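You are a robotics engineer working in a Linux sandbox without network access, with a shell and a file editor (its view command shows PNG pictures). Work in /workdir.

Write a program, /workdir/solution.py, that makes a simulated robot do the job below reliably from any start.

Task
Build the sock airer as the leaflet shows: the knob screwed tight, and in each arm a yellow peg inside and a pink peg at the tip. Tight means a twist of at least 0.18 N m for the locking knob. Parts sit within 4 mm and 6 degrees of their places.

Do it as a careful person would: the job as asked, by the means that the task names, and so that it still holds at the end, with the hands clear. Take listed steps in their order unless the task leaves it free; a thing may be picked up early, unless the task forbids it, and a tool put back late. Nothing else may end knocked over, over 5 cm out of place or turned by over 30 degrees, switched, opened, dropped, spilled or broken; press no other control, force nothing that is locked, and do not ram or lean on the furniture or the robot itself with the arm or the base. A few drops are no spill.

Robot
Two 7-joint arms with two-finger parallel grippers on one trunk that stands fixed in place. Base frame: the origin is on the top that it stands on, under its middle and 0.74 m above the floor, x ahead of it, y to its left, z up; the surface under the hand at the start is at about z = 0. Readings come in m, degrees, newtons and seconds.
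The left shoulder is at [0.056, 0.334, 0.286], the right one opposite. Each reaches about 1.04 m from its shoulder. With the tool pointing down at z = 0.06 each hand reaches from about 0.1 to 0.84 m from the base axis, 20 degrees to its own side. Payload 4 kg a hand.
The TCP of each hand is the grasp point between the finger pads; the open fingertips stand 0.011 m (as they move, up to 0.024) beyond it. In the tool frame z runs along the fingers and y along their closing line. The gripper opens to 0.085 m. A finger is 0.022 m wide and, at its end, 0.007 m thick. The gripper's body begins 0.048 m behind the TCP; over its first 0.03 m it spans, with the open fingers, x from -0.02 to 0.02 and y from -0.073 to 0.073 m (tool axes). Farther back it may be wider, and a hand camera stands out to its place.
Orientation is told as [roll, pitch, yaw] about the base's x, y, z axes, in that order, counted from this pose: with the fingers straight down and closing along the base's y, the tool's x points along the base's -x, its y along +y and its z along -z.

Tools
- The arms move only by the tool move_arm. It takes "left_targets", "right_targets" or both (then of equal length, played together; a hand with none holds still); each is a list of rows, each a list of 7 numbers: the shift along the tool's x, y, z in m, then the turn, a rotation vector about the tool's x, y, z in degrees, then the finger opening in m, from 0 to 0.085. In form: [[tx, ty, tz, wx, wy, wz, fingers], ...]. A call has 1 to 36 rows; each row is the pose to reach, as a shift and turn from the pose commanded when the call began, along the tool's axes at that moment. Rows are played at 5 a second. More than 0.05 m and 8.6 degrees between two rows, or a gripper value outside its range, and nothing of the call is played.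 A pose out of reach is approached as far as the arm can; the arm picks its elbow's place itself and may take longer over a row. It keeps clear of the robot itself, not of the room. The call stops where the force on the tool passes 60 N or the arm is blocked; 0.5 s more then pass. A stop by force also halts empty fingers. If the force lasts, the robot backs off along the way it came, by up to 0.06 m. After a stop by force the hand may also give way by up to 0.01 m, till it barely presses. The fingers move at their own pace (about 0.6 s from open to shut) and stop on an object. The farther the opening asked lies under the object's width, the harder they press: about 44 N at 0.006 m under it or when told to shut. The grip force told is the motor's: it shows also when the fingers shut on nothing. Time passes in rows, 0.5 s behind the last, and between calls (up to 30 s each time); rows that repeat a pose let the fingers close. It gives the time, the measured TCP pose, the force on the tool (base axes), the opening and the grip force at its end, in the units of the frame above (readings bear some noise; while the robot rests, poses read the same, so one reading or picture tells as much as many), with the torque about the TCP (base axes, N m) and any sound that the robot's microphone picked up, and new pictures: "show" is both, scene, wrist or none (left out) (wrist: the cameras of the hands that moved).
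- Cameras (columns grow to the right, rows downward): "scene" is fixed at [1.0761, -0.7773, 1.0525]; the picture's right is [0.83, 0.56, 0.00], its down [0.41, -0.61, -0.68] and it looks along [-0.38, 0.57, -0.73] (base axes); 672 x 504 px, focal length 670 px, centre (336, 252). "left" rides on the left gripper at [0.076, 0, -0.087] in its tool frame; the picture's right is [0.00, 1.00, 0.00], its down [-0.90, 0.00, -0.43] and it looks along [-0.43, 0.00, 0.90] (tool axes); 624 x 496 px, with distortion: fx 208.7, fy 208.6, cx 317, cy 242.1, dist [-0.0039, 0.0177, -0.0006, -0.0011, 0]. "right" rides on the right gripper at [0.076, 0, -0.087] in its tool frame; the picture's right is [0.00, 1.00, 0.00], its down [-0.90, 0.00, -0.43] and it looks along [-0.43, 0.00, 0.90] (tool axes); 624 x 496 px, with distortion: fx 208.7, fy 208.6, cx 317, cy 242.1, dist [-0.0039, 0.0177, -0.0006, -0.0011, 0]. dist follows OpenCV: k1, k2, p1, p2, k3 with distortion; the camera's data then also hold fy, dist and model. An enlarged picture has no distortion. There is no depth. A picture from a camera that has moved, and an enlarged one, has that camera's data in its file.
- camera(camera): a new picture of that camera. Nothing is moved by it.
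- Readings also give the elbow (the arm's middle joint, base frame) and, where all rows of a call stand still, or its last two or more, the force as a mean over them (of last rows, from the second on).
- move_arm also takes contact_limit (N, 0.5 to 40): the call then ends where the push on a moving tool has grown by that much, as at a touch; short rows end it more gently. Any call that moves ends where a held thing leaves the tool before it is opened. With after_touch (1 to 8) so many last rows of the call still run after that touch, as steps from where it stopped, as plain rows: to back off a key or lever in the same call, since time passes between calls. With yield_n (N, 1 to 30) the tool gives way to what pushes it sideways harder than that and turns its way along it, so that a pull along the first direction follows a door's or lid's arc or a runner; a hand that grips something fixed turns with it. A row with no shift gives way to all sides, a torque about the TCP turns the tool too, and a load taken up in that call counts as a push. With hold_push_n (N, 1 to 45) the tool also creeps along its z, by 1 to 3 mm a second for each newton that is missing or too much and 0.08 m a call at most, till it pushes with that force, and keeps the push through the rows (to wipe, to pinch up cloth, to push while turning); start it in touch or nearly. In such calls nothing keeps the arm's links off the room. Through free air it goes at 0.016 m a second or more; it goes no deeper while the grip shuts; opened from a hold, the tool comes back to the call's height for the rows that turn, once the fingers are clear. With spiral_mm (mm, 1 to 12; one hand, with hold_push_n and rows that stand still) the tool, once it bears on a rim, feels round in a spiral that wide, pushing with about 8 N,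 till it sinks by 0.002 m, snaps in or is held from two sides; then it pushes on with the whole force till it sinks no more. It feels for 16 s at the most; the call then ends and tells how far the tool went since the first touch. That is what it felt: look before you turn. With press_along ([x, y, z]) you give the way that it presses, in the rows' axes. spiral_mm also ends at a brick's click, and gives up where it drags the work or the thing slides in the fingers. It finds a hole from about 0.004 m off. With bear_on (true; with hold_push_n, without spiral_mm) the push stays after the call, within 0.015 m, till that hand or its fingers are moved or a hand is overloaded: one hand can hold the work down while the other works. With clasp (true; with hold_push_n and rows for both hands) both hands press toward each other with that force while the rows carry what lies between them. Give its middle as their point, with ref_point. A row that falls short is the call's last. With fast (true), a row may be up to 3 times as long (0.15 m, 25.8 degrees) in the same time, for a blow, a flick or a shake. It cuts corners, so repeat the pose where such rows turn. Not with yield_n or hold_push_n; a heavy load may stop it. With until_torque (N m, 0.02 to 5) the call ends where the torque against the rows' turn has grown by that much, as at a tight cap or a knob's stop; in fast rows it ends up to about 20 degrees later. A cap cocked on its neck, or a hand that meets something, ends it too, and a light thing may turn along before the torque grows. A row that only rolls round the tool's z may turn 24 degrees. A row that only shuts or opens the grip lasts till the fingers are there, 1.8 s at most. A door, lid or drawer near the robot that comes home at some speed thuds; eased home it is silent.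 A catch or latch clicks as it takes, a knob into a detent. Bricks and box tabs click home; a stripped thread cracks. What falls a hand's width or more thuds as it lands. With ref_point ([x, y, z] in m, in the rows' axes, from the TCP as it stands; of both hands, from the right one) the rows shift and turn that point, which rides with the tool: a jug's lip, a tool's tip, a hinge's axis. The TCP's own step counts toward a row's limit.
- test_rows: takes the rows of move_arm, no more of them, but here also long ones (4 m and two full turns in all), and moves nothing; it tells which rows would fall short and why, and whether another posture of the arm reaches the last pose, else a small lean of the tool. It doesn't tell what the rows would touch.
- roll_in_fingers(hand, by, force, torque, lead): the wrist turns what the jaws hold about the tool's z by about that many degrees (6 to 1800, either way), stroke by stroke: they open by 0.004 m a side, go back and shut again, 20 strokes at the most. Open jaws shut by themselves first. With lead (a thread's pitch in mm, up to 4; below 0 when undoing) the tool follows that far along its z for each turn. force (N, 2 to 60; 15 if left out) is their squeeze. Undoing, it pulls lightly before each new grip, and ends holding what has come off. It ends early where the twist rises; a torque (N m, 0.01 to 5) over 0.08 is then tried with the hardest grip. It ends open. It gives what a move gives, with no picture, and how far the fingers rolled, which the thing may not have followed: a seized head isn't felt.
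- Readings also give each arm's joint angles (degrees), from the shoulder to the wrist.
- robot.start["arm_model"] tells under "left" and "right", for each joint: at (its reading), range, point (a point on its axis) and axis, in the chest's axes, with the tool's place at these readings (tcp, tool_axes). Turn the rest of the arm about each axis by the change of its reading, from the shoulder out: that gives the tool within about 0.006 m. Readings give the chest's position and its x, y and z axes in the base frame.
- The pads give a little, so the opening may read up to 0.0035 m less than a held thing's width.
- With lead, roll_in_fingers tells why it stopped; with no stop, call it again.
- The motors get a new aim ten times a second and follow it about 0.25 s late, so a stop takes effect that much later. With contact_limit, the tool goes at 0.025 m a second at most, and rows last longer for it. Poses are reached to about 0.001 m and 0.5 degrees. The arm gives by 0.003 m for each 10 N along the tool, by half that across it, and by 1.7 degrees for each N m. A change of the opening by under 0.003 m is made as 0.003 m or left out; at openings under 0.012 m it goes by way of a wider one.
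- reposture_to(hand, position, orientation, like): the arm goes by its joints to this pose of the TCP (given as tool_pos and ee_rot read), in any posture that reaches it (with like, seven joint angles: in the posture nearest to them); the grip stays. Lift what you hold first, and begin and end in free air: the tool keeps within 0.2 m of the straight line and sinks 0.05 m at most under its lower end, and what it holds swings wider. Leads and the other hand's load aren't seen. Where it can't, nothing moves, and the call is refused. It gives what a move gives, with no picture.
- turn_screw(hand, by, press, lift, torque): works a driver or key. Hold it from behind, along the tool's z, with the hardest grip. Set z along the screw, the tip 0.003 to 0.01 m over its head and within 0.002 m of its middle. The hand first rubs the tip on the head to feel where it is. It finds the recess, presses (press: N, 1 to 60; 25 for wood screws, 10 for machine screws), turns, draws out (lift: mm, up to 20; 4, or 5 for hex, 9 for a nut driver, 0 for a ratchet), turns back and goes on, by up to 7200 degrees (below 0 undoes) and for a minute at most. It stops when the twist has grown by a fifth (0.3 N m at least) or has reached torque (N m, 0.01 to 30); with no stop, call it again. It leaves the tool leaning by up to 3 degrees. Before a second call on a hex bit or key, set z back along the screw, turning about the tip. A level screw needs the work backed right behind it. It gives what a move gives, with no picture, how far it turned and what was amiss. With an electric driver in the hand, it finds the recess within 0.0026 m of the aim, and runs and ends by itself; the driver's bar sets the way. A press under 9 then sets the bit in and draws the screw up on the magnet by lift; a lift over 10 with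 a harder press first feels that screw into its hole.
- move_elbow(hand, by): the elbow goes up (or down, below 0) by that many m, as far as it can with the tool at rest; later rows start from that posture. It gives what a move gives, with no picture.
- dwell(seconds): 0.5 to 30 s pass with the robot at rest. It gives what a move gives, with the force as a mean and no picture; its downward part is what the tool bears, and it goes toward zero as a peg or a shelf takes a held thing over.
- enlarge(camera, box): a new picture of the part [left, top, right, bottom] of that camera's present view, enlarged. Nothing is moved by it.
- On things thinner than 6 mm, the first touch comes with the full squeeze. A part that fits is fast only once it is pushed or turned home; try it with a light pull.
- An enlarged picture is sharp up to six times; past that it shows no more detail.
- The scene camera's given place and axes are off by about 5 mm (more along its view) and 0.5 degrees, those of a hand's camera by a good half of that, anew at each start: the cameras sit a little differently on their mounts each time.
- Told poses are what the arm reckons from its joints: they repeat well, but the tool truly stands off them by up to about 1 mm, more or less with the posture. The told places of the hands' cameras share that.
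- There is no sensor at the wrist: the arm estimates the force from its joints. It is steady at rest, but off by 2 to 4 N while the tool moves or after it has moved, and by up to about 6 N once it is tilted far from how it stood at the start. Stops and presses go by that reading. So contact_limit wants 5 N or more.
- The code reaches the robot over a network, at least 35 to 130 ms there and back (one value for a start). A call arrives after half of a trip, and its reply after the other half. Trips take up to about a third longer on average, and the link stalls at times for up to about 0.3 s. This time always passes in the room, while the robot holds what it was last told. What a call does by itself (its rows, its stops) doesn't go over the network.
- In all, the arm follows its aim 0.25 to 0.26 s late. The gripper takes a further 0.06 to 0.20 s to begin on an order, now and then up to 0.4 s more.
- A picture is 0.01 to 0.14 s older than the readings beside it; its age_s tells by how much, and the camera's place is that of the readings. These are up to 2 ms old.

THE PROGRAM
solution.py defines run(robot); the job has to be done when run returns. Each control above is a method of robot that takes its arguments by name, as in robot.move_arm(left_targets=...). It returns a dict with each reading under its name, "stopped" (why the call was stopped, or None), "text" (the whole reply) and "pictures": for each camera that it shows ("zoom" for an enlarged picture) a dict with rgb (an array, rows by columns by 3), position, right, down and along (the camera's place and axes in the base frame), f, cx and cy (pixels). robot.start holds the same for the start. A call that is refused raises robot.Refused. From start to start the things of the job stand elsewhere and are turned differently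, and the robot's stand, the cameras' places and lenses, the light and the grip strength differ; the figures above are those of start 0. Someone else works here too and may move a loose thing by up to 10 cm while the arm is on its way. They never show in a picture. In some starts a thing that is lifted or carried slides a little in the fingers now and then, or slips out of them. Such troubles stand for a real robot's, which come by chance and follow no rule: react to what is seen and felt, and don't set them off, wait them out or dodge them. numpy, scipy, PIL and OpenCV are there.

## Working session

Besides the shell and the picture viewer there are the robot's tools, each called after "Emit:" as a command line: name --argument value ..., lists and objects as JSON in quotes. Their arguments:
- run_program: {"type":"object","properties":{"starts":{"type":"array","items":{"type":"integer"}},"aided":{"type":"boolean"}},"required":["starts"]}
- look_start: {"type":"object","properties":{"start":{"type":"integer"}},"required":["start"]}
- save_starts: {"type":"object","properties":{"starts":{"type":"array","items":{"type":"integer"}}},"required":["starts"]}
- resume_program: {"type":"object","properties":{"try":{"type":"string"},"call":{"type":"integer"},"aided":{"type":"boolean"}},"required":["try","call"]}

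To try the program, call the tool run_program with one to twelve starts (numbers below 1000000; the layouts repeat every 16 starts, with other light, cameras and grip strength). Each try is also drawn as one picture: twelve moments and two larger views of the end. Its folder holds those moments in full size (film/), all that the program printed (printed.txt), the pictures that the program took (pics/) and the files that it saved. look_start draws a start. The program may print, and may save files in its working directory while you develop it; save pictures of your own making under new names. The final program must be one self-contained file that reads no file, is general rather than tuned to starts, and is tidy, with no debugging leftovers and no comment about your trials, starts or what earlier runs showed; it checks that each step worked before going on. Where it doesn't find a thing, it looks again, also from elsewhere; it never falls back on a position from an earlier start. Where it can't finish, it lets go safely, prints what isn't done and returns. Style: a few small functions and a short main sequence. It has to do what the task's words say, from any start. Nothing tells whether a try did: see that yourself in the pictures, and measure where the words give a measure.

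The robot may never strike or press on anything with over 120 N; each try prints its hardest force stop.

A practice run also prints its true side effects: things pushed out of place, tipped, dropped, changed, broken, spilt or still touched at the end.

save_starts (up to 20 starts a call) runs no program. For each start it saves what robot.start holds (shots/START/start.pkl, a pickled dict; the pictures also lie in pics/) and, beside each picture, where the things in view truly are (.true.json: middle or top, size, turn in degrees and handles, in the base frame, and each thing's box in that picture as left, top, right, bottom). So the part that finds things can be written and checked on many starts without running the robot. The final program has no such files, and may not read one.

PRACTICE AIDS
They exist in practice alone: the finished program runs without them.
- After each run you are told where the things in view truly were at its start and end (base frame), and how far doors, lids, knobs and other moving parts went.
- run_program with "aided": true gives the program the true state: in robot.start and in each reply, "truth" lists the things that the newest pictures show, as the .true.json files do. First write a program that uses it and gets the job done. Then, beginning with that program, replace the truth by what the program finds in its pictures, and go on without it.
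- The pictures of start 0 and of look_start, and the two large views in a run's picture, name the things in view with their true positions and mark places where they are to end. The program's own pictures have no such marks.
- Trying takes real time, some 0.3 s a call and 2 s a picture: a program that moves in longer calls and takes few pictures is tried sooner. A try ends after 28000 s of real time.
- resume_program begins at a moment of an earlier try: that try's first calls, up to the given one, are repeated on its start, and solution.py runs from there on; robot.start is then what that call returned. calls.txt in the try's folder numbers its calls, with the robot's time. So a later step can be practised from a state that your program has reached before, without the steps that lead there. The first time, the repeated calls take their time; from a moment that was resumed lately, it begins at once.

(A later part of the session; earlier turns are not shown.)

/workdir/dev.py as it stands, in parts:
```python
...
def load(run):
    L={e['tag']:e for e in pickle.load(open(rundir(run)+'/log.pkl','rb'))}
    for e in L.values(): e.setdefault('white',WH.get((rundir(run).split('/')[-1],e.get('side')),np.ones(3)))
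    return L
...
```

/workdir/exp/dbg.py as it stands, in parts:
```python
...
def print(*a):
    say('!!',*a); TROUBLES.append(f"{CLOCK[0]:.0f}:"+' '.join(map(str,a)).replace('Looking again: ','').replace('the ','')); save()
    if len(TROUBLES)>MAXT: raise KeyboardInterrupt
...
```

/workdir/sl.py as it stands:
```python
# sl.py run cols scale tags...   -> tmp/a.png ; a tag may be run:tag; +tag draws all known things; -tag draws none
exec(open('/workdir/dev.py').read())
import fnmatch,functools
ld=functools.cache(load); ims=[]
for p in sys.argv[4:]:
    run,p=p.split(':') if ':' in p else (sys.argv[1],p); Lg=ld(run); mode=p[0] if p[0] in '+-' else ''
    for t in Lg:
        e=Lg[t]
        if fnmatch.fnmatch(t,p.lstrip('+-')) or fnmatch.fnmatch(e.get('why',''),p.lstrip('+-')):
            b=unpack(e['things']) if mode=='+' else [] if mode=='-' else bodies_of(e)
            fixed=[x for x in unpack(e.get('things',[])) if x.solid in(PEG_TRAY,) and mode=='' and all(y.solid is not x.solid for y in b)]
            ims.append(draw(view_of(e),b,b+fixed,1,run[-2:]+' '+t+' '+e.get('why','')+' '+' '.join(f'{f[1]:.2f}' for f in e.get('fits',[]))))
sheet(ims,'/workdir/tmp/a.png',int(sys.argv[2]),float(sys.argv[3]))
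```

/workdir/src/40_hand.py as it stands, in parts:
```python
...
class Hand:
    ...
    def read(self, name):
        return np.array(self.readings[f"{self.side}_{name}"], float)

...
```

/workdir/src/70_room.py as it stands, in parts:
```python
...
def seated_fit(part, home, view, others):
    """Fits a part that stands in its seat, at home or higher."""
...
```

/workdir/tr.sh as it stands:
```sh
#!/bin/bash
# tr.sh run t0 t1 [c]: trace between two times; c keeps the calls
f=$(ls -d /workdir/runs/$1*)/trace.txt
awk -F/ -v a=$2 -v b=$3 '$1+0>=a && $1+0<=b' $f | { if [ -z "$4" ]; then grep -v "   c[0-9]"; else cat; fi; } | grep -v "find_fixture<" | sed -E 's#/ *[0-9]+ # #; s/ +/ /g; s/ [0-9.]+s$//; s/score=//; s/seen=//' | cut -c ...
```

Emit:
run_program --starts '[52,55,58,62]' --aided true

```text
start 52: the program ran to its end; ended at 1556 s after 1181 calls; force stops 0; side effects: none; picture: runs/020_start52/film.png
truly, at the start (base frame, m): airer stand middle [0.5, -0.073, 0.077], turned -46.0 degrees; airer hub middle [0.395, 0.195, 0.017], turned 90.0 degrees; airer arm middle [0.588, -0.358, 0.023], turned 94.0 degrees; yellow sock peg middle [0.565, 0.179, 0.029], turned 90.0 degrees; pink sock peg middle [0.565, 0.223, 0.029], turned 90.0 degrees; airer arm middle [0.542, -0.362, 0.023], turned 94.0 degrees; yellow sock peg middle [0.565, 0.267, 0.029], turned 90.0 degrees; pink sock peg middle [0.429, 0.422, 0.024], turned -180.0 degrees; airer arm middle [0.496, -0.365, 0.023], turned 94.0 degrees; yellow sock peg middle [0.52, 0.223, 0.029], turned 90.0 degrees; pink sock peg middle [0.52, 0.179, 0.029], turned 90.0 degrees; airer arm middle [0.451, -0.368, 0.023], turned 94.0 degrees; yellow sock peg middle [0.495, 0.411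, 0.024], turned -108.0 degrees; pink sock peg middle [0.52, 0.267, 0.029], turned 90.0 degrees; airer arm middle [0.405, -0.371, 0.023], turned 94.0 degrees; yellow sock peg middle [0.475, 0.179, 0.029], turned 90.0 degrees
truly, at the end (base frame, m): airer stand middle [0.495, -0.073, 0.077], turned -46.0 degrees; airer hub middle [0.495, -0.073, 0.118], turned 16.0 degrees; airer arm middle [0.566, -0.052, 0.125], turned 17.0 degrees; yellow sock peg middle [0.512, -0.003, 0.132], turned -107.0 degrees; pink sock peg middle [0.467, -0.184, 0.132], turned 76.0 degrees; airer arm middle [0.442, -0.023, 0.125], turned 136.0 degrees; yellow sock peg middle [0.425, -0.094, 0.132], turned -162.0 degrees; pink sock peg middle [0.605, -0.04, 0.132], turned 16.0 degrees; airer arm middle [0.477, -0.145, 0.125], turned -104.0 degrees; yellow sock peg middle [0.478, -0.144, 0.132], turned 78.0 degrees; pink sock peg middle [0.385, -0.106, 0.133], turned 16.0 degrees; airer arm middle [0.548, -0.124, 0.125], turned -44.0 degrees; yellow sock peg middle [0.565, -0.053, 0.132], turned -165.0 degrees; pink sock peg middle [0.412, 0.006, 0.133], turned 136.0 degrees; airer arm middle [0.512, -0.002, 0.125], turned 77.0 degrees; yellow sock peg middle [0.547, -0.123, 0.132], turned -42.0 degrees
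902:right hand found no way to its goal. | 1051:fingers did not get part. | 1333:no pink peg is in sight. | 1556:The airer is built. real 2076s

start 55: the program ran to its end; ended at 1302 s after 993 calls; force stops 0; side effects: none; picture: runs/020_start55/film.png
truly, at the start (base frame, m): airer stand middle [0.403, -0.011, 0.077], turned -164.0 degrees; airer hub middle [0.212, 0.134, 0.017], turned 135.0 degrees; airer arm middle [0.732, -0.113, 0.023], turned 143.0 degrees; yellow sock peg middle [0.344, 0.243, 0.029], turned 135.0 degrees; pink sock peg middle [0.312, 0.274, 0.029], turned 135.0 degrees; airer arm middle [0.705, -0.149, 0.023], turned 143.0 degrees; yellow sock peg middle [0.281, 0.306, 0.029], turned 135.0 degrees; pink sock peg middle [0.25, 0.337, 0.029], turned 135.0 degrees; airer arm middle [0.677, -0.186, 0.023], turned 143.0 degrees; yellow sock peg middle [0.281, 0.243, 0.029], turned 135.0 degrees; pink sock peg middle [0.317, 0.165, 0.028], turned 153.0 degrees; airer arm middle [0.57, -0.175, 0.017], turned -128.0 degrees; yellow sock peg middle [0.204, 0.346, 0.028], turned -156.0 degrees; pink sock peg middle [0.25, 0.274, 0.029], turned 135.0 degrees; airer arm middle [0.622, -0.26, 0.023], turned 143.0 degrees; yellow sock peg middle [0.308, 0.119, 0.024], turned -47.0 degrees
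truly, at the end (base frame, m): airer stand middle [0.4, -0.023, 0.077], turned -165.0 degrees; airer hub middle [0.4, -0.023, 0.118], turned 76.0 degrees; airer arm middle [0.382, -0.094, 0.125], turned -105.0 degrees; yellow sock peg middle [0.47, -0.004, 0.133], turned 15.0 degrees; pink sock peg middle [0.29, -0.056, 0.132], turned -162.0 degrees; airer arm middle [0.347, 0.027, 0.125], turned 137.0 degrees; yellow sock peg middle [0.417, 0.047, 0.132], turned -104.0 degrees; pink sock peg middle [0.317, 0.055, 0.133], turned 137.0 degrees; airer arm middle [0.471, -0.004, 0.125], turned 15.0 degrees; yellow sock peg middle [0.33, -0.044, 0.132], turned -163.0 degrees; pink sock peg middle [0.481, -0.105, 0.132], turned -45.0 degrees; airer arm middle [0.33, -0.044, 0.125], turned -163.0 degrees; yellow sock peg middle [0.347, 0.027, 0.132], turned -43.0 degrees; pink sock peg middle [0.371, -0.134, 0.132], turned 74.0 degrees; airer arm middle [0.418, 0.048, 0.125], turned 77.0 degrees; yellow sock peg middle [0.452, -0.075, 0.132], turned -48.0 degrees
828:no yellow peg is in sight. | 992:right hand found no way to its goal. | 1302:The airer is built. real 1689s

start 58: the program ran to its end; ended at 1573 s after 1331 calls; force stops 0; side effects: airer peg yellow1 is still touched; picture: runs/020_start58/film.png
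truly, at the start (base frame, m): airer stand middle [0.506, -0.084, 0.077], turned 21.0 degrees; airer hub middle [0.445, 0.195, 0.017], turned 90.0 degrees; airer arm middle [0.639, -0.352, 0.023], turned 99.0 degrees; yellow sock peg middle [0.615, 0.179, 0.029], turned 90.0 degrees; pink sock peg middle [0.615, 0.223, 0.029], turned 90.0 degrees; airer arm middle [0.594, -0.359, 0.023], turned 99.0 degrees; yellow sock peg middle [0.615, 0.267, 0.029], turned 90.0 degrees; pink sock peg middle [0.615, 0.311, 0.029], turned 90.0 degrees; airer arm middle [0.52, -0.299, 0.02], turned -171.0 degrees; yellow sock peg middle [0.57, 0.223, 0.029], turned 90.0 degrees; pink sock peg middle [0.567, 0.088, 0.024], turned 124.0 degrees; airer arm middle [0.503, -0.374, 0.023], turned 99.0 degrees; yellow sock peg middle [0.57, 0.311, 0.029], turned 90.0 degrees; pink sock peg middle [0.57, 0.267, 0.029], turned 90.0 degrees; airer arm middle [0.457, -0.382, 0.023], turned 99.0 degrees; yellow sock peg middle [0.525, 0.179, 0.029], turned 90.0 degrees
truly, at the end (base frame, m): airer stand middle [0.506, -0.083, 0.077], turned 21.0 degrees; airer hub middle [0.506, -0.083, 0.118], turned -39.0 degrees; airer arm middle [0.561, -0.132, 0.126], turned -42.0 degrees; yellow sock peg middle [0.45, 0.197, 0.028], turned 0.0 degrees; pink sock peg middle [0.615, 0.223, 0.029], turned 90.0 degrees; airer arm middle [0.448, -0.038, 0.125], turned 141.0 degrees; yellow sock peg middle [0.548, -0.017, 0.203], turned -99.0 degrees; pink sock peg middle [0.615, 0.311, 0.029], turned 90.0 degrees; airer arm middle [0.438, -0.111, 0.126], turned -159.0 degrees; yellow sock peg middle [0.574, -0.057, 0.132], turned 21.0 degrees; pink sock peg middle [0.567, 0.088, 0.024], turned 124.0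 degrees; airer arm middle [0.494, -0.156, 0.126], turned -99.0 degrees; yellow sock peg middle [0.494, -0.155, 0.132], turned 82.0 degrees; pink sock peg middle [0.57, 0.267, 0.029], turned 90.0 degrees; airer arm middle [0.513, -0.01, 0.126], turned 86.0 degrees; yellow sock peg middle [0.561, -0.131, 0.132], turned -36.0 degrees
1216:yellow peg is not in its seat. | 1282:yellow peg and its seat are not seen as they should be. | 1312:yellow peg and its seat are not seen as they should be. | 1343:yellow peg and its seat are not seen as they should be. | 1414:yellow peg and its seat are not seen as they should be. | 1446:yellow peg and its seat are not seen as they should be. | 1478:yellow peg and its seat are not seen as they should be. | 1538:yellow peg and its seat are not seen as they should be. | 1572:yellow peg and its seat are not seen as they should be. real 2020s

start 62: the program ran to its end; ended at 1634 s after 1035 calls; force stops 0; side effects: none; picture: runs/020_start62/film.png
truly, at the start (base frame, m): airer stand middle [0.478, 0.037, 0.077], turned 107.0 degrees; airer hub middle [0.156, 0.4, 0.013], turned -153.0 degrees; airer arm middle [0.751, -0.132, 0.023], turned 133.0 degrees; yellow sock peg middle [0.373, 0.187, 0.024], turned 80.0 degrees; pink sock peg middle [0.312, 0.274, 0.029], turned 135.0 degrees; airer arm middle [0.718, -0.164, 0.023], turned 133.0 degrees; yellow sock peg middle [0.281, 0.306, 0.029], turned 135.0 degrees; pink sock peg middle [0.25, 0.337, 0.029], turned 135.0 degrees; airer arm middle [0.684, -0.195, 0.023], turned 133.0 degrees; yellow sock peg middle [0.281, 0.243, 0.029], turned 135.0 degrees; pink sock peg middle [0.334, 0.15, 0.024], turned 119.0 degrees; airer arm middle [0.65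, -0.226, 0.023], turned 133.0 degrees; yellow sock peg middle [0.218, 0.305, 0.029], turned 135.0 degrees; pink sock peg middle [0.25, 0.274, 0.029], turned 135.0 degrees; airer arm middle [0.617, -0.258, 0.023], turned 133.0 degrees; yellow sock peg middle [0.27, 0.143, 0.028], turned 101.0 degrees
truly, at the end (base frame, m): airer stand middle [0.475, 0.03, 0.077], turned 107.0 degrees; airer hub middle [0.475, 0.031, 0.118], turned 46.0 degrees; airer arm middle [0.403, 0.048, 0.125], turned 166.0 degrees; yellow sock peg middle [0.424, -0.021, 0.132], turned -133.0 degrees; pink sock peg middle [0.312, 0.274, 0.029], turned 135.0 degrees; airer arm middle [0.423, -0.022, 0.125], turned -134.0 degrees; yellow sock peg middle [0.452, 0.099, 0.132], turned 107.0 degrees; pink sock peg middle [0.25, 0.336, 0.029], turned 135.0 degrees; airer arm middle [0.494, -0.04, 0.125], turned -76.0 degrees; yellow sock peg middle [0.545, 0.011, 0.132], turned -11.0 degrees; pink sock peg middle [0.334, 0.15, 0.024], turned 119.0 degrees; airer arm middle [0.525, 0.084, 0.125], turned 47.0 degrees; yellow sock peg middle [0.493, -0.04, 0.133], turned 105.0 degrees; pink sock peg middle [0.25, 0.273, 0.029], turned 135.0 degrees; airer arm middle [0.451, 0.1, 0.126], turned 110.0 degrees; yellow sock peg middle [0.524, 0.083, 0.133], turned 46.0 degrees
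310:part slipped out of fingers. | 396:arm is not where it was. | 584:there is no room to grip arm. | 852:arm is not where it was. | 1459:fingers did not get part. | 1493:there is no room to grip yellow peg. | 1550:fingers did not get part. | 1597:yellow peg is not where it was. | 1631:there is no room to grip yellow peg. real 2038s
```

```bash
cd /workdir; cat > tmp/pushes.py <<'E'
import re,sys,glob
for r in sys.argv[1:]:
    L=open(glob.glob(f'/workdir/runs/{r}*')[0]+'/trace.txt').read().split('\n'); kind=''; cur=None; n=0
    print(r)
    for l in L:
        m=re.search(r'>> (pick_up|drive_home) +(.*)',l)
        if m: kind=m[1][0]+':'+m[2].strip()[:4]
        if '<< enter None' in l: print('  ',l.split('/')[0].strip(),kind,'MISS')
        if '>> push' in l:
            if cur: print('  ',*cur,'OUT')
            cur=[l.split('/')[0].strip(),kind]
        m=re.search(r' push<.*p=\[(.*?)\] F=\[(.*?)\]',l)
        if m and cur: cur.append(f"{float(m[2].split()[2]):.0f}")
        m=re.search(r'<< push (\S+)',l)
        if m and cur: cur.append(f"t={float(m[1])*1e3:.0f}")
        m=re.search(r'fit v\d+ seated_fit.* p=\[(.*?)\].*tilt=(\S+) score=(\S+)',l)
        if m and cur: cur.append(f"[{float(m[1].split()[2]):.1f} {m[3]}]")
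        m=re.search(r'truth .*\[(\S+), (\S+)\]$',l)
        if m and cur: cur.append(f"top={float(m[2])*1e3:.0f}")
        if '<< inspect' in l and cur:
            if n<30 and (len(sys.argv)<3 or 'False' in l or 'd:' in cur[1]): print('  ',*cur,l.split()[-1]); n+=1
            cur=None
E
python3 tmp/pushes.py 020_start55
```

```text
020_start55
   121.6 p:hub 2 0 2 2 2 8 19 t=19 top=131 [105.0 0.86] True
   163.5 p:arm 2 2 1 2 7 10 t=16 top=142 [131.5 0.87] True
   199.9 p:arm 1 2 2 2 7 11 13 t=16 top=142 [131.2 0.83] True
   239.8 p:arm 1 2 2 2 9 10 t=15 top=133 [128.0 0.87] True
   272.0 p:arm 1 1 0 3 7 10 14 t=16 top=142 [131.8 0.85] True
   310.1 p:arm 0 2 2 3 9 12 t=16 top=142 [131.3 0.86] True
   371.8 p:arm 0 -0 1 2 t=15 top=142 [131.3 0.90] True
   414.0 p:lock 5 10 t=-0 top=131 [140.5 0.74] [140.5 0.74] [140.5 0.74] True
   643.9 p:yell 3 11 11 11 10 11 11 17 28 t=23 top=156 [140.6 0.92] True
   690.7 p:yell 7 15 14 12 14 15 18 26 40 t=19 top=141 [140.4 0.94] True
   729.5 p:yell 5 9 10 9 8 9 9 15 28 t=24 top=157 [141.0 0.89] True
   766.6 p:yell 5 6 8 9 9 10 7 15 30 t=24 top=160 [144.3 0.92] False
   782.7 d:yell 1 4 9 20 38 t=5 top=156 [140.3 0.95] True
   816.3 p:yell 5 9 9 9 9 8 10 16 28 t=25 top=157 [140.5 0.91] True
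   917.9 p:yell 4 8 7 7 9 7 8 17 27 t=25 top=156 [140.9 0.87] True
   975.0 p:pink 6 9 11 9 10 10 10 17 30 t=17 OUT
   1029.3 p:pink 5 10 8 9 11 12 12 18 28 t=17 top=158 [143.1 0.84] False
   1046.8 d:pink 2 4 9 19 35 t=-1 top=156 [140.3 0.72] [140.2 0.72] [140.5 0.76] True
   1085.6 p:pink 7 8 10 9 9 9 8 18 27 46 t=16 top=172 [150.9 0.54] [149.8 0.50] [150.4 0.52] [151.5 0.55] [152.3 0.57] [160.5 0.36] False
   1104.8 d:pink 2 1 1 4 12 31 55 t=2 top=156 [140.6 0.65] [140.3 0.65] [140.5 0.64] [140.9 0.37] [153.2 0.19] [162.2 0.11] True
   1140.5 p:pink 6 9 7 8 8 7 8 14 22 33 t=20 top=157 [141.6 0.83] True
   1178.8 p:pink 4 11 12 12 12 12 12 19 33 t=15 top=162 [147.3 0.76] False
   1196.0 d:pink 1 4 14 14 30 49 t=-1 top=156 [140.7 0.74] [140.6 0.74] [140.8 0.74] [141.8 0.39] [153.4 0.27] [157.7 0.26] True
   1231.0 p:pink 3 7 8 10 10 6 8 14 24 37 t=18 top=156 [142.5 0.81] True
   1272.0 p:pink 7 12 14 15 15 16 15 21 31 t=17 top=157 [142.0 0.83] True
```

```bash
cd /workdir && W=160 ./tr.sh 020_start58 1130 1290 | grep -v "measure_seat" | head -70
```

```text
1130.7 >> inspect left yellow peg
1130.7 truth yellow sock peg [0.512, -0.012, 0.132] 85.0 1 [0.108, 0.156]
1130.7 fit v222 seated_fit<inspect yellowPEG p=[516.1 -7. 152.5] yaw=83.5 tilt=6.4 0.60 77 cov=1.00 d=[-2.2 3.2 1.3 1.6 6.2 3.2]
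1130.7 fit v222 seated_fit<inspect yellowPEG p=[515.7 -7.5 151.3] yaw=83.9 tilt=5.7 0.63 76 cov=1.00 d=[-2.6 2.7 10.7 0.5 5.7 3.6]
1130.7 fit v222 seated_fit<inspect yellowPEG p=[516.1 -7. 152.3] yaw=83.5 tilt=6.3 0.61 77 cov=1.00 d=[-2.2 3.1 3.7 1.7 6.1 3.2]
1130.7 fit v222 seated_fit<inspect yellowPEG p=[516.3 -6.9 153. ] yaw=83.5 tilt=6.5 0.56 77 cov=1.00 d=[-2. 3.2 -3.6 1.3 6.3 3.1]
1130.7 fit v222 seated_fit<inspect yellowPEG p=[518.5 -8.8 154.7] yaw=84.4 tilt=1.2 0.38 83 cov=1.00 d=[ 0.2 1.3 -9.9 -0.9 -0.8 4.1]
1130.7 fit v222 seated_fit<inspect yellowPEG p=[518.8 -9.5 160.1] yaw=83.9 tilt=0.2 0.25 85 cov=0.98 d=[ 0.5 0.6 -12.5 0.1 -0.2 3.6]
1130.7 << inspect home False
1130.7 >> drive_home yellow peg
1132.2 >> inspect left yellow peg
1132.2 truth yellow sock peg [0.512, -0.012, 0.132] 85.0 1 [0.108, 0.156]
1132.2 fit v224 seated_fit<inspect yellowPEG p=[516.2 -6.7 153.2] yaw=83.8 tilt=6.7 0.62 77 cov=1.00 d=[-2.1 3.4 1.8 2.9 6.1 3.5]
1132.2 fit v224 seated_fit<inspect yellowPEG p=[515.8 -7. 152. ] yaw=83.7 tilt=6.1 0.63 76 cov=1.00 d=[-2.5 3.1 11.4 2.9 5.4 3.5]
1132.2 fit v224 seated_fit<inspect yellowPEG p=[516.1 -6.8 152.9] yaw=83.8 tilt=6.6 0.62 77 cov=1.00 d=[-2.2 3.4 4.3 2.9 5.9 3.5]
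1132.2 fit v224 seated_fit<inspect yellowPEG p=[516.3 -6.9 153.4] yaw=84.0 tilt=6.3 0.60 77 cov=1.00 d=[-2. 3.2 -3.2 1.6 6. 3.6]
1132.2 fit v224 seated_fit<inspect yellowPEG p=[517. -6.9 154.1] yaw=82.0 tilt=3.8 0.43 77 cov=1.00 d=[ -1.4 3.2 -10.5 0.6 3.7 1.7]
1132.2 fit v224 seated_fit<inspect yellowPEG p=[518.6 -9.9 159.5] yaw=78.9 tilt=2.4 0.18 82 cov=0.97 d=[ 0.3 0.2 -13.1 -0.6 2.3 -1.5]
1140.6 truth yellow sock peg [0.512, -0.012, 0.132] 85.0 1 [0.108, 0.156]
1140.6 fit v226 seated_fit<inspect yellowPEG p=[512.2 -12.1 141.4] yaw=85.5 tilt=1.3 0.90 77 cov=1.00 d=[-6.1 -2. -9.9 -1.3 -0.3 5.2]
1143.1 truth yellow sock peg [0.512, -0.012, 0.132] 85.0 1 [0.108, 0.156]
1143.1 fit v228 seated_fit<inspect yellowPEG p=[516.7 -13.2 147.2] yaw=84.0 tilt=1.5 0.44 89 cov=1.00 d=[-1.6 -3.1 -4.1 0.5 1.5 3.7]
1143.1 fit v228 seated_fit<inspect yellowPEG p=[515.6 -14.1 146.5] yaw=80.9 tilt=0.6 0.43 91 cov=1.00 d=[-2.7 -3.9 5.9 -0.2 0.6 0.5]
1143.1 fit v228 seated_fit<inspect yellowPEG p=[516.6 -13.2 147.2] yaw=84.1 tilt=1.5 0.50 88 cov=1.00 d=[-1.7 -3.1 -1.4 0.5 1.4 3.7]
1143.1 fit v228 seated_fit<inspect yellowPEG p=[516.5 -13.3 147.5] yaw=80.3 tilt=1.0 0.37 90 cov=1.00 d=[-1.9 -3.2 -9.1 -0.2 1. -0.1]
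1143.1 fit v228 seated_fit<inspect yellowPEG p=[517.8 -10.8 164. ] yaw=81.7 tilt=0.6 0.15 101 cov=0.81 d=[-0.5 -0.7 -0.6 -0.1 0.6 1.3]
1143.1 fit v228 seated_fit<inspect yellowPEG p=[517.9 -10.7 173.7] yaw=80.5 tilt=1.0 0.09 126 cov=0.73 d=[-0.4 -0.5 1.1 -0.2 0.9 0.1]
1143.1 << inspect home False
1154.7 >> push left yellow peg 
1162.3 << push 0.008765423829226623
1163.3 >> inspect left yellow peg
1163.3 truth yellow sock peg [0.512, -0.012, 0.132] 84.0 1 [0.108, 0.156]
1163.3 fit v230 seated_fit<inspect yellowPEG p=[516.1 -7.5 152.6] yaw=83.7 tilt=6.5 0.63 77 cov=1.00 d=[-2.2 2.6 5.4 0.5 6.5 3.3]
1163.3 fit v230 seated_fit<inspect yellowPEG p=[515.9 -7.7 151.9] yaw=83.7 tilt=6.0 0.64 77 cov=1.00 d=[-2.4 2.5 11.3 0.4 6. 3.3]
1163.3 fit v230 seated_fit<inspect yellowPEG p=[516.2 -7.5 152.7] yaw=83.8 tilt=6.6 0.63 77 cov=1.00 d=[-2.1 2.7 4.1 0.5 6.6 3.4]
1163.3 fit v230 seated_fit<inspect yellowPEG p=[516.5 -7.2 153.4] yaw=83.4 tilt=6.5 0.52 78 cov=1.00 d=[-1.8 2.9 -3.2 1. 6.4 3. ]
1163.3 fit v230 seated_fit<inspect yellowPEG p=[516.9 -6.8 154.5] yaw=83.2 tilt=7.8 0.61 78 cov=1.00 d=[ -1.4 3.4 -10.1 2.3 7.5 2.9]
1163.3 fit v230 seated_fit<inspect yellowPEG p=[518.4 -9.2 157.5] yaw=78.6 tilt=2.1 0.26 82 cov=1.00 d=[ 0.1 0.9 -15.1 -0.4 2.1 -1.8]
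1163.3 << inspect home False
1163.3 >> drive_home yellow peg
1164.9 >> inspect left yellow peg
1164.9 truth yellow sock peg [0.512, -0.012, 0.132] 84.0 1 [0.108, 0.156]
1164.9 fit v232 seated_fit<inspect yellowPEG p=[516.3 -6.7 153.4] yaw=83.4 tilt=6.4 0.62 77 cov=1.00 d=[-2. 3.4 1.6 2.8 5.7 3.1]
1164.9 fit v232 seated_fit<inspect yellowPEG p=[515.9 -7. 152.3] yaw=83.2 tilt=5.6 0.63 76 cov=1.00 d=[-2.4 3.1 11.7 2.8 4.9 2.9]
1164.9 fit v232 seated_fit<inspect yellowPEG p=[516.2 -6.8 153.1] yaw=83.1 tilt=6.1 0.63 77 cov=1.00 d=[-2.1 3.3 4.5 2.9 5.3 2.8]
1164.9 fit v232 seated_fit<inspect yellowPEG p=[516.4 -6.9 153.6] yaw=83.4 tilt=5.8 0.60 77 cov=1.00 d=[-1.9 3.2 -3. 1.6 5.6 3.1]
1164.9 fit v232 seated_fit<inspect yellowPEG p=[516.6 -6.8 154.4] yaw=83.3 tilt=6.0 0.58 77 cov=1.00 d=[ -1.7 3.3 -10.2 1.5 5.8 2.9]
1164.9 fit v232 seated_fit<inspect yellowPEG p=[516.8 -6.4 169.7] yaw=83.8 tilt=1.7 0.23 97 cov=0.94 d=[-1.5 3.7 -2.9 0.4 1.6 3.4]
1164.9 << inspect home False
1168.0 >> push left yellow peg 
1176.3 << push 0.013123833295046475
1177.3 >> inspect left yellow peg
1177.3 truth yellow sock peg [0.512, -0.012, 0.132] 84.0 1 [0.108, 0.156]
1177.3 fit v234 seated_fit<inspect yellowPEG p=[516.2 -7.2 152.5] yaw=83.2 tilt=5.5 0.52 77 cov=1.00 d=[-2.1 2.9 0.2 0.6 5.4 2.9]
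1177.3 fit v234 seated_fit<inspect yellowPEG p=[515.9 -7. 151.9] yaw=83.3 tilt=6.2 0.63 77 cov=1.00 d=[-2.4 3.1 11.3 2.5 5.7 3. ]
1177.3 fit v234 seated_fit<inspect yellowPEG p=[516.2 -6.7 152.7] yaw=83.2 tilt=6.8 0.63 77 cov=1.00 d=[-2.1 3.4 4.1 2.7 6.2 2.9]
1177.3 fit v234 seated_fit<inspect yellowPEG p=[516.4 -6.8 153.2] yaw=83.5 tilt=6.6 0.61 78 cov=1.00 d=[-1.9 3.3 -3.4 1.7 6.4 3.2]
1177.3 fit v234 seated_fit<inspect yellowPEG p=[516.6 -6.7 153.9] yaw=83.5 tilt=6.9 0.59 78 cov=1.00 d=[ -1.7 3.4 -10.7 1.6 6.7 3.1]
1177.3 fit v234 seated_fit<inspect yellowPEG p=[518.7 -9.6 159.8] yaw=82.8 tilt=0.6 0.19 84 cov=0.98 d=[ 0.4 0.5 -12.8 0.6 0. 2.4]
1177.3 << inspect home False
1177.3 >> drive_home yellow peg
1178.7 >> inspect left yellow peg
1178.7 truth yellow sock peg [0.512, -0.012, 0.132] 84.0 1 [0.108, 0.156]
1178.7 fit v236 seated_fit<inspect yellowPEG p=[516.2 -7.1 153.4] yaw=83.6 tilt=5.8 0.58 77 cov=1.00 d=[-2.1 3. 1.5 1.6 5.5 3.3]
1178.7 fit v236 seated_fit<inspect yellowPEG p=[515.9 -7. 152.6] yaw=83.6 tilt=6.3 0.61 76 cov=1.00 d=[-2.4 3.1 12. 2.9 5.6 3.4]
1178.7 fit v236 seated_fit<inspect yellowPEG p=[516.1 -7.4 153. ] yaw=83.8 tilt=5.4 0.58 77 cov=1.00 d=[-2.2 2.7 4.4 0.5 5.4 3.4]
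1178.7 fit v236 seated_fit<inspect yellowPEG p=[516.4 -7. 154. ] yaw=83.9 tilt=6.3 0.59 77 cov=1.00 d=[-1.9 3.1 -2.6 1.5 6.1 3.5]
1178.7 fit v236 seated_fit<inspect yellowPEG p=[516.7 -6.9 154.6] yaw=83.1 tilt=5.7 0.50 78 cov=1.00 d=[ -1.6 3.3 -10. 1.3 5.6 2.8]
1178.7 fit v236 seated_fit<inspect yellowPEG p=[516.8 -6.5 169.7] yaw=83.8 tilt=2.0 0.23 98 cov=0.94 d=[-1.6 3.6 -2.9 0.6 1.9 3.4]
1178.7 << inspect home False
```

```bash
cd /workdir && W=150 ./tr.sh 020_start58 1095 1131 c | cut -c1-150 | sed -E 's/op=[0-9.]+//' | tail -42; python3 - <<'E'
exec(open('/workdir/dev.py').read())
L=load('020_start55')
for t,e in L.items():
    if e.get('truth') and e['why'].startswith('inspect'):
        for x in e['truth'] if isinstance(e['truth'],list) else e['truth']['things']:
            if 'knob' in x['name'] and (t in('v999',) or int(t[1:])%13==0): print(t,{k:v for k,v in x.items() if k not in('box','size')})
E
```

```text
1117.0 fit v218 seated_fit<inspect yellowPEG p=[518.4 -8.9 157.4] yaw=78.9 tilt=1.7 0.27 82 cov=1.00 d=[ 0.1 1.2 -15.2 -0.7 1.5 -1.5]
1117.0 << inspect home False
1117.0 >> drive_home yellow peg
1118.4 c942 l 1 travel<go p=[516.4 -6.7 250.7] F=[ 0.3 -0.3 0.7]  
1118.4 >> inspect left yellow peg
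1118.4 fit v219 measure_seat<inspect ARM p=[505.3 -59.2 130.8] yaw=81.2 tilt=0.0 0.19 303 cov=1.00 d=[-4.7 0.1 0.2 0. -0. 0.9]
1118.4 truth yellow sock peg [0.512, -0.012, 0.132] 84.0 1 [0.108, 0.156]
1118.4 fit v220 seated_fit<inspect yellowPEG p=[516.3 -7. 152.6] yaw=83.4 tilt=5.4 0.62 76 cov=1.00 d=[-2. 3.1 0.8 1.6 5.2 3.1]
1118.4 fit v220 seated_fit<inspect yellowPEG p=[515.8 -7.5 151.3] yaw=83.8 tilt=4.5 0.63 76 cov=1.00 d=[-2.5 2.6 10.7 0.3 4.5 3.4]
1118.4 fit v220 seated_fit<inspect yellowPEG p=[516.3 -6.8 152.5] yaw=83.2 tilt=5.9 0.61 77 cov=1.00 d=[-2.1 3.3 3.9 2.7 5.2 2.9]
1118.4 fit v220 seated_fit<inspect yellowPEG p=[516.5 -6.9 153.1] yaw=83.4 tilt=5.6 0.61 77 cov=1.00 d=[-1.8 3.3 -3.5 1.6 5.4 3.1]
1118.4 fit v220 seated_fit<inspect yellowPEG p=[516.7 -6.7 153.9] yaw=83.4 tilt=6.0 0.60 77 cov=1.00 d=[ -1.6 3.4 -10.7 1.6 5.8 3.1]
1118.4 fit v220 seated_fit<inspect yellowPEG p=[518.5 -9.7 158.9] yaw=79.8 tilt=3.3 0.20 81 cov=0.97 d=[ 0.2 0.4 -13.7 0.1 3.3 -0.6]
1118.4 << inspect home False
1120.0 c945 l 2 trim<drive_home p=[517.3 -8. 195.5] F=[-0.1 0.7 1. ]  
1120.7 c946 l 1 trim<drive_home p=[517.2 -8. 195.8] F=[-0.2 0.7 0.7]  
1121.4 c947 l 1 trim<drive_home p=[516.3 -7. 195.9] F=[0.1 0.4 1.3]  
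1121.4 >> push left yellow peg 
1122.2 c948 l 1 push<drive_home p=[516.7 -7.4 192.1] F=[0.3 1. 1.1]  
1122.9 c949 l 1 push<drive_home p=[515.8 -6.5 187.7] F=[ 0.7 -0.4 1.6]  
1123.7 c950 l 1 push<drive_home p=[516.9 -7.3 184.3] F=[0.3 0.2 1. ]  
1124.4 c951 l 1 push<drive_home p=[516.7 -6.8 179.9] F=[0.4 0.1 1.8]  
1125.2 c952 l 1 push<drive_home p=[517. -6.4 179. ] F=[1.3 0.4 5.7]  
1125.9 c953 l 1 push<drive_home p=[517.3 -5.4 178.2] F=[-1.1 2.8 15. ]  
1126.7 c954 l 1 push<drive_home p=[517.5 -4.4 177.7] F=[-3.1 6.2 29.1]  
1127.4 c955 l 1 push<drive_home p=[517.9 -3.2 177.2] F=[-5.2 9. 48. ]  
1128.1 c956 l 1 trim<push p=[518.1 -5.8 177.4] F=[-0.6 9.6 41.2]  
1128.9 c957 l 1 trim<push p=[518. -6. 177.6] F=[ 3.6 8.2 34.9]  
1129.6 c958 l 1 trim<push p=[517.6 -6.1 177.9] F=[ 7.6 7.3 28.4]  
1129.6 << push 0.013682415410052242
1130.7 c959 l 2 drive_home<next_step p=[507.8 -11.1 230.2] F=[0.8 0.9 0.9]  
1130.7 >> inspect left yellow peg
1130.7 fit v221 measure_seat<inspect ARM p=[504.9 -58.8 130.9] yaw=81.3 tilt=0.0 0.19 306 cov=1.00 d=[-5.1 0.5 0.3 0. -0. 0.9]
1130.7 truth yellow sock peg [0.512, -0.012, 0.132] 85.0 1 [0.108, 0.156]
1130.7 fit v222 seated_fit<inspect yellowPEG p=[516.1 -7. 152.5] yaw=83.5 tilt=6.4 0.60 77 cov=1.00 d=[-2.2 3.2 1.3 1.6 6.2 3.2]
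1130.7 fit v222 seated_fit<inspect yellowPEG p=[515.7 -7.5 151.3] yaw=83.9 tilt=5.7 0.63 76 cov=1.00 d=[-2.6 2.7 10.7 0.5 5.7 3.6]
1130.7 fit v222 seated_fit<inspect yellowPEG p=[516.1 -7. 152.3] yaw=83.5 tilt=6.3 0.61 77 cov=1.00 d=[-2.2 3.1 3.7 1.7 6.1 3.2]
1130.7 fit v222 seated_fit<inspect yellowPEG p=[516.3 -6.9 153. ] yaw=83.5 tilt=6.5 0.56 77 cov=1.00 d=[-2. 3.2 -3.6 1.3 6.3 3.1]
1130.7 fit v222 seated_fit<inspect yellowPEG p=[518.5 -8.8 154.7] yaw=84.4 tilt=1.2 0.38 83 cov=1.00 d=[ 0.2 1.3 -9.9 -0.9 -0.8 4.1]
1130.7 fit v222 seated_fit<inspect yellowPEG p=[518.8 -9.5 160.1] yaw=83.9 tilt=0.2 0.25 85 cov=0.98 d=[ 0.5 0.6 -12.5 0.1 -0.2 3.6]
1130.7 << inspect home False
1130.7 >> drive_home yellow peg
```

```bash
cd /workdir && python3 sl.py 020_start58 3 0.6 v218 v219 v220 v221 v222 v223 v225 v226 v227
```

```text
(no output)
```

View /workdir/tmp/a.png

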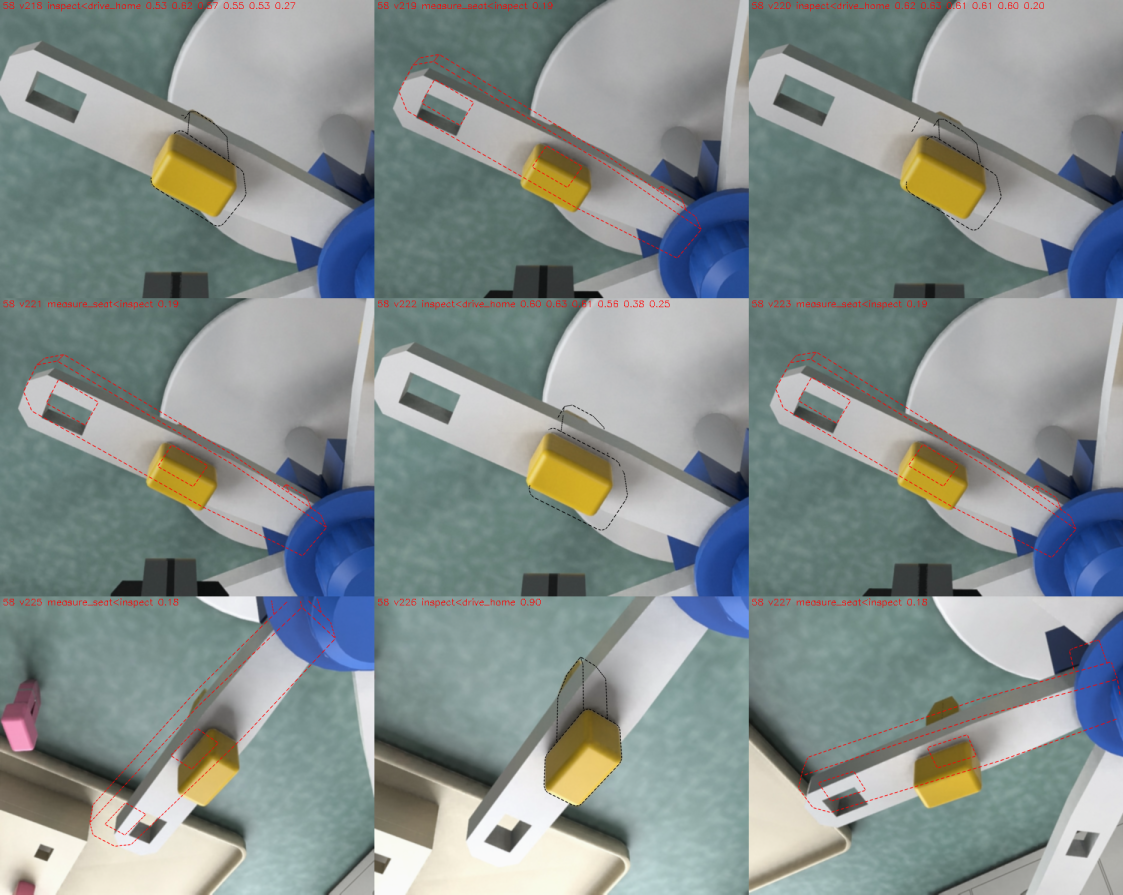

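```bash
cd /workdir && cat > tmp/sag.py <<'E'
import re,sys,glob
for r in sys.argv[1:]:
    L=open(glob.glob(f'/workdir/runs/{r}*')[0]+'/trace.txt').read().split('\n'); kind=''; out=[]; z=None; cur=None
    for l in L:
        m=re.search(r'>> (pick_up|drive_home) +(.*)',l)
        if m: kind=m[1][0]+m[2].strip()[0]
        if '>> push' in l: cur=[z]
        m=re.search(r' c\d+ .*p=\[(.*?)\] F=\[(.*?)\]',l)
        if m:
            z=float(m[1].split()[2]); F=float(m[2].split()[2])
            if cur and ' push<' in l: cur.append((z,F))
        if '<< push' in l:
            if kind in('py','pp'): out.append(f"{kind[1]}:{cur[0]-cur[-1][0]:.0f}/{cur[-1][1]:.0f}")
            cur=None
        if 'roll_in' in l: out.append('roll z'+f'{z:.1f}')
        m=re.search(r'(seated_fit|inspect<\w+) blueKNOB p=\[(.*?)\]|seated_fit<inspect blueKNOB p=\[(.*?)\]',l)
        if m: out.append('K'+(m[2] or m[3]).split()[2])
    print(r,*out)
E
python3 tmp/sag.py 020_start52 020_start55 020_start58 020_start62 017_start48 017_start49 017_start50 017_start53; python3 - <<'E'
exec(open('/workdir/dev.py').read())
L=load('020_start55'); seen=set()
for t,e in L.items():
    if e.get('truth'):
        for x in e['truth'] if isinstance(e['truth'],list) else e['truth']['things']:
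            if 'knob' in x['name'] or 'stand' in x['name']:
                k=str({k:v for k,v in x.items() if k not in('box','size','name')})
                if k not in seen: seen.add(k); print(t,e['why'][:22],x['name'][-5:],k.replace("'",''))
E
```

```text
020_start52 roll z178.0 roll z175.2 roll z173.4 K141. K141. K141. y:34/28 y:38/33 y:36/32 y:37/31 y:35/25 y:33/37 p:45/32 p:40/30 p:48/28 p:49/29 p:48/28 p:48/28
020_start55 roll z176.8 roll z174.6 roll z172.5 K140.5 K140.5 K140.5 y:29/28 y:30/40 y:28/28 y:30/30 y:29/28 y:30/27 p:30/30 p:30/28 p:33/46 p:32/33 p:31/33 p:33/37 p:30/31
020_start58 roll z177.5 roll z175.0 roll z173.5 K140.9 y:34/31 y:31/35 y:29/34 y:30/32 y:32/37
020_start62 roll z177.4 roll z175.5 roll z174.1 K140.6 K140.5 K140.6 y:33/33 y:32/31 y:33/31 y:31/33 y:32/36
017_start48 roll z178.3 roll z176.1 roll z174.8 K141.5 y:30/6 y:32/12 y:30/10 y:30/11 y:30/8 y:29/10 p:30/6
017_start49 roll z177.8 roll z175.4 roll z172.9 K140.4 y:30/11 y:28/12 y:30/12 y:29/11 y:29/7 y:29/16 p:29/12 p:31/11 p:28/11 p:29/11 p:30/3 p:28/10
017_start50 K148.3 K148.6 roll z179.1 roll z176.7 roll z176.2 K140.9 y:28/11 y:24/26 y:28/14 y:28/17 y:29/10 y:28/14 y:28/10 p:28/13
017_start53 roll z179.2 roll z178.3 roll z176.5 K141.1 y:37/23 y:36/25 y:30/7 y:29/11 y:30/11 y:21/14 p:29/20
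v0 find_fixtures<get_bear stand {centre: [0.403, -0.011, 0.077], yaw: -164.0, tilt: 0, foot_top_z: [0.0, 0.155]}
v55 measure_held<try_seat stand {centre: [0.403, -0.012, 0.077], yaw: -164.0, tilt: 0, foot_top_z: [0.0, 0.155]}
v109 measure_held<try_seat stand {centre: [0.402, -0.016, 0.08], yaw: -165.0, tilt: 2, foot_top_z: [-0.001, 0.162]}
v110 measure_seat<inspect stand {centre: [0.402, -0.019, 0.077], yaw: -165.0, tilt: 0, foot_top_z: [0.0, 0.155]}
v172 measure_held<try_seat stand {centre: [0.402, -0.018, 0.078], yaw: -164.0, tilt: 1, foot_top_z: [0.0, 0.157]}
v173 find_fixtures<get_bear stand {centre: [0.403, -0.019, 0.077], yaw: -164.0, tilt: 0, foot_top_z: [0.0, 0.155]}
v182 measure_held<try_seat stand {centre: [0.402, -0.017, 0.078], yaw: -164.0, tilt: 1, foot_top_z: [0.0, 0.157]}
v183 measure_seat<inspect stand {centre: [0.403, -0.018, 0.077], yaw: -164.0, tilt: 0, foot_top_z: [0.0, 0.155]}
v200 measure_held<try_seat stand {centre: [0.402, -0.023, 0.078], yaw: -163.0, tilt: 0, foot_top_z: [0.0, 0.155]}
v201 measure_seat<inspect stand {centre: [0.402, -0.023, 0.077], yaw: -163.0, tilt: 0, foot_top_z: [0.0, 0.155]}
v211 measure_held<try_seat stand {centre: [0.401, -0.024, 0.078], yaw: -163.0, tilt: 0, foot_top_z: [0.0, 0.156]}
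v212 measure_seat<inspect stand {centre: [0.401, -0.023, 0.077], yaw: -163.0, tilt: 0, foot_top_z: [0.0, 0.155]}
v218 measure_held<try_seat stand {centre: [0.4, -0.023, 0.079], yaw: -163.0, tilt: 1, foot_top_z: [0.0, 0.158]}
v219 measure_seat<inspect stand {centre: [0.398, -0.024, 0.077], yaw: -163.0, tilt: 0, foot_top_z: [0.0, 0.155]}
v229 measure_held<try_seat stand {centre: [0.399, -0.026, 0.079], yaw: -164.0, tilt: 1, foot_top_z: [-0.001, 0.158]}
v230 measure_seat<inspect stand {centre: [0.399, -0.024, 0.077], yaw: -164.0, tilt: 0, foot_top_z: [0.0, 0.155]}
v236 measure_held<try_seat stand {centre: [0.401, -0.025, 0.079], yaw: -165.0, tilt: 2, foot_top_z: [-0.001, 0.159]}
v237 measure_seat<inspect stand {centre: [0.4, -0.023, 0.077], yaw: -165.0, tilt: 0, foot_top_z: [0.0, 0.155]}
```

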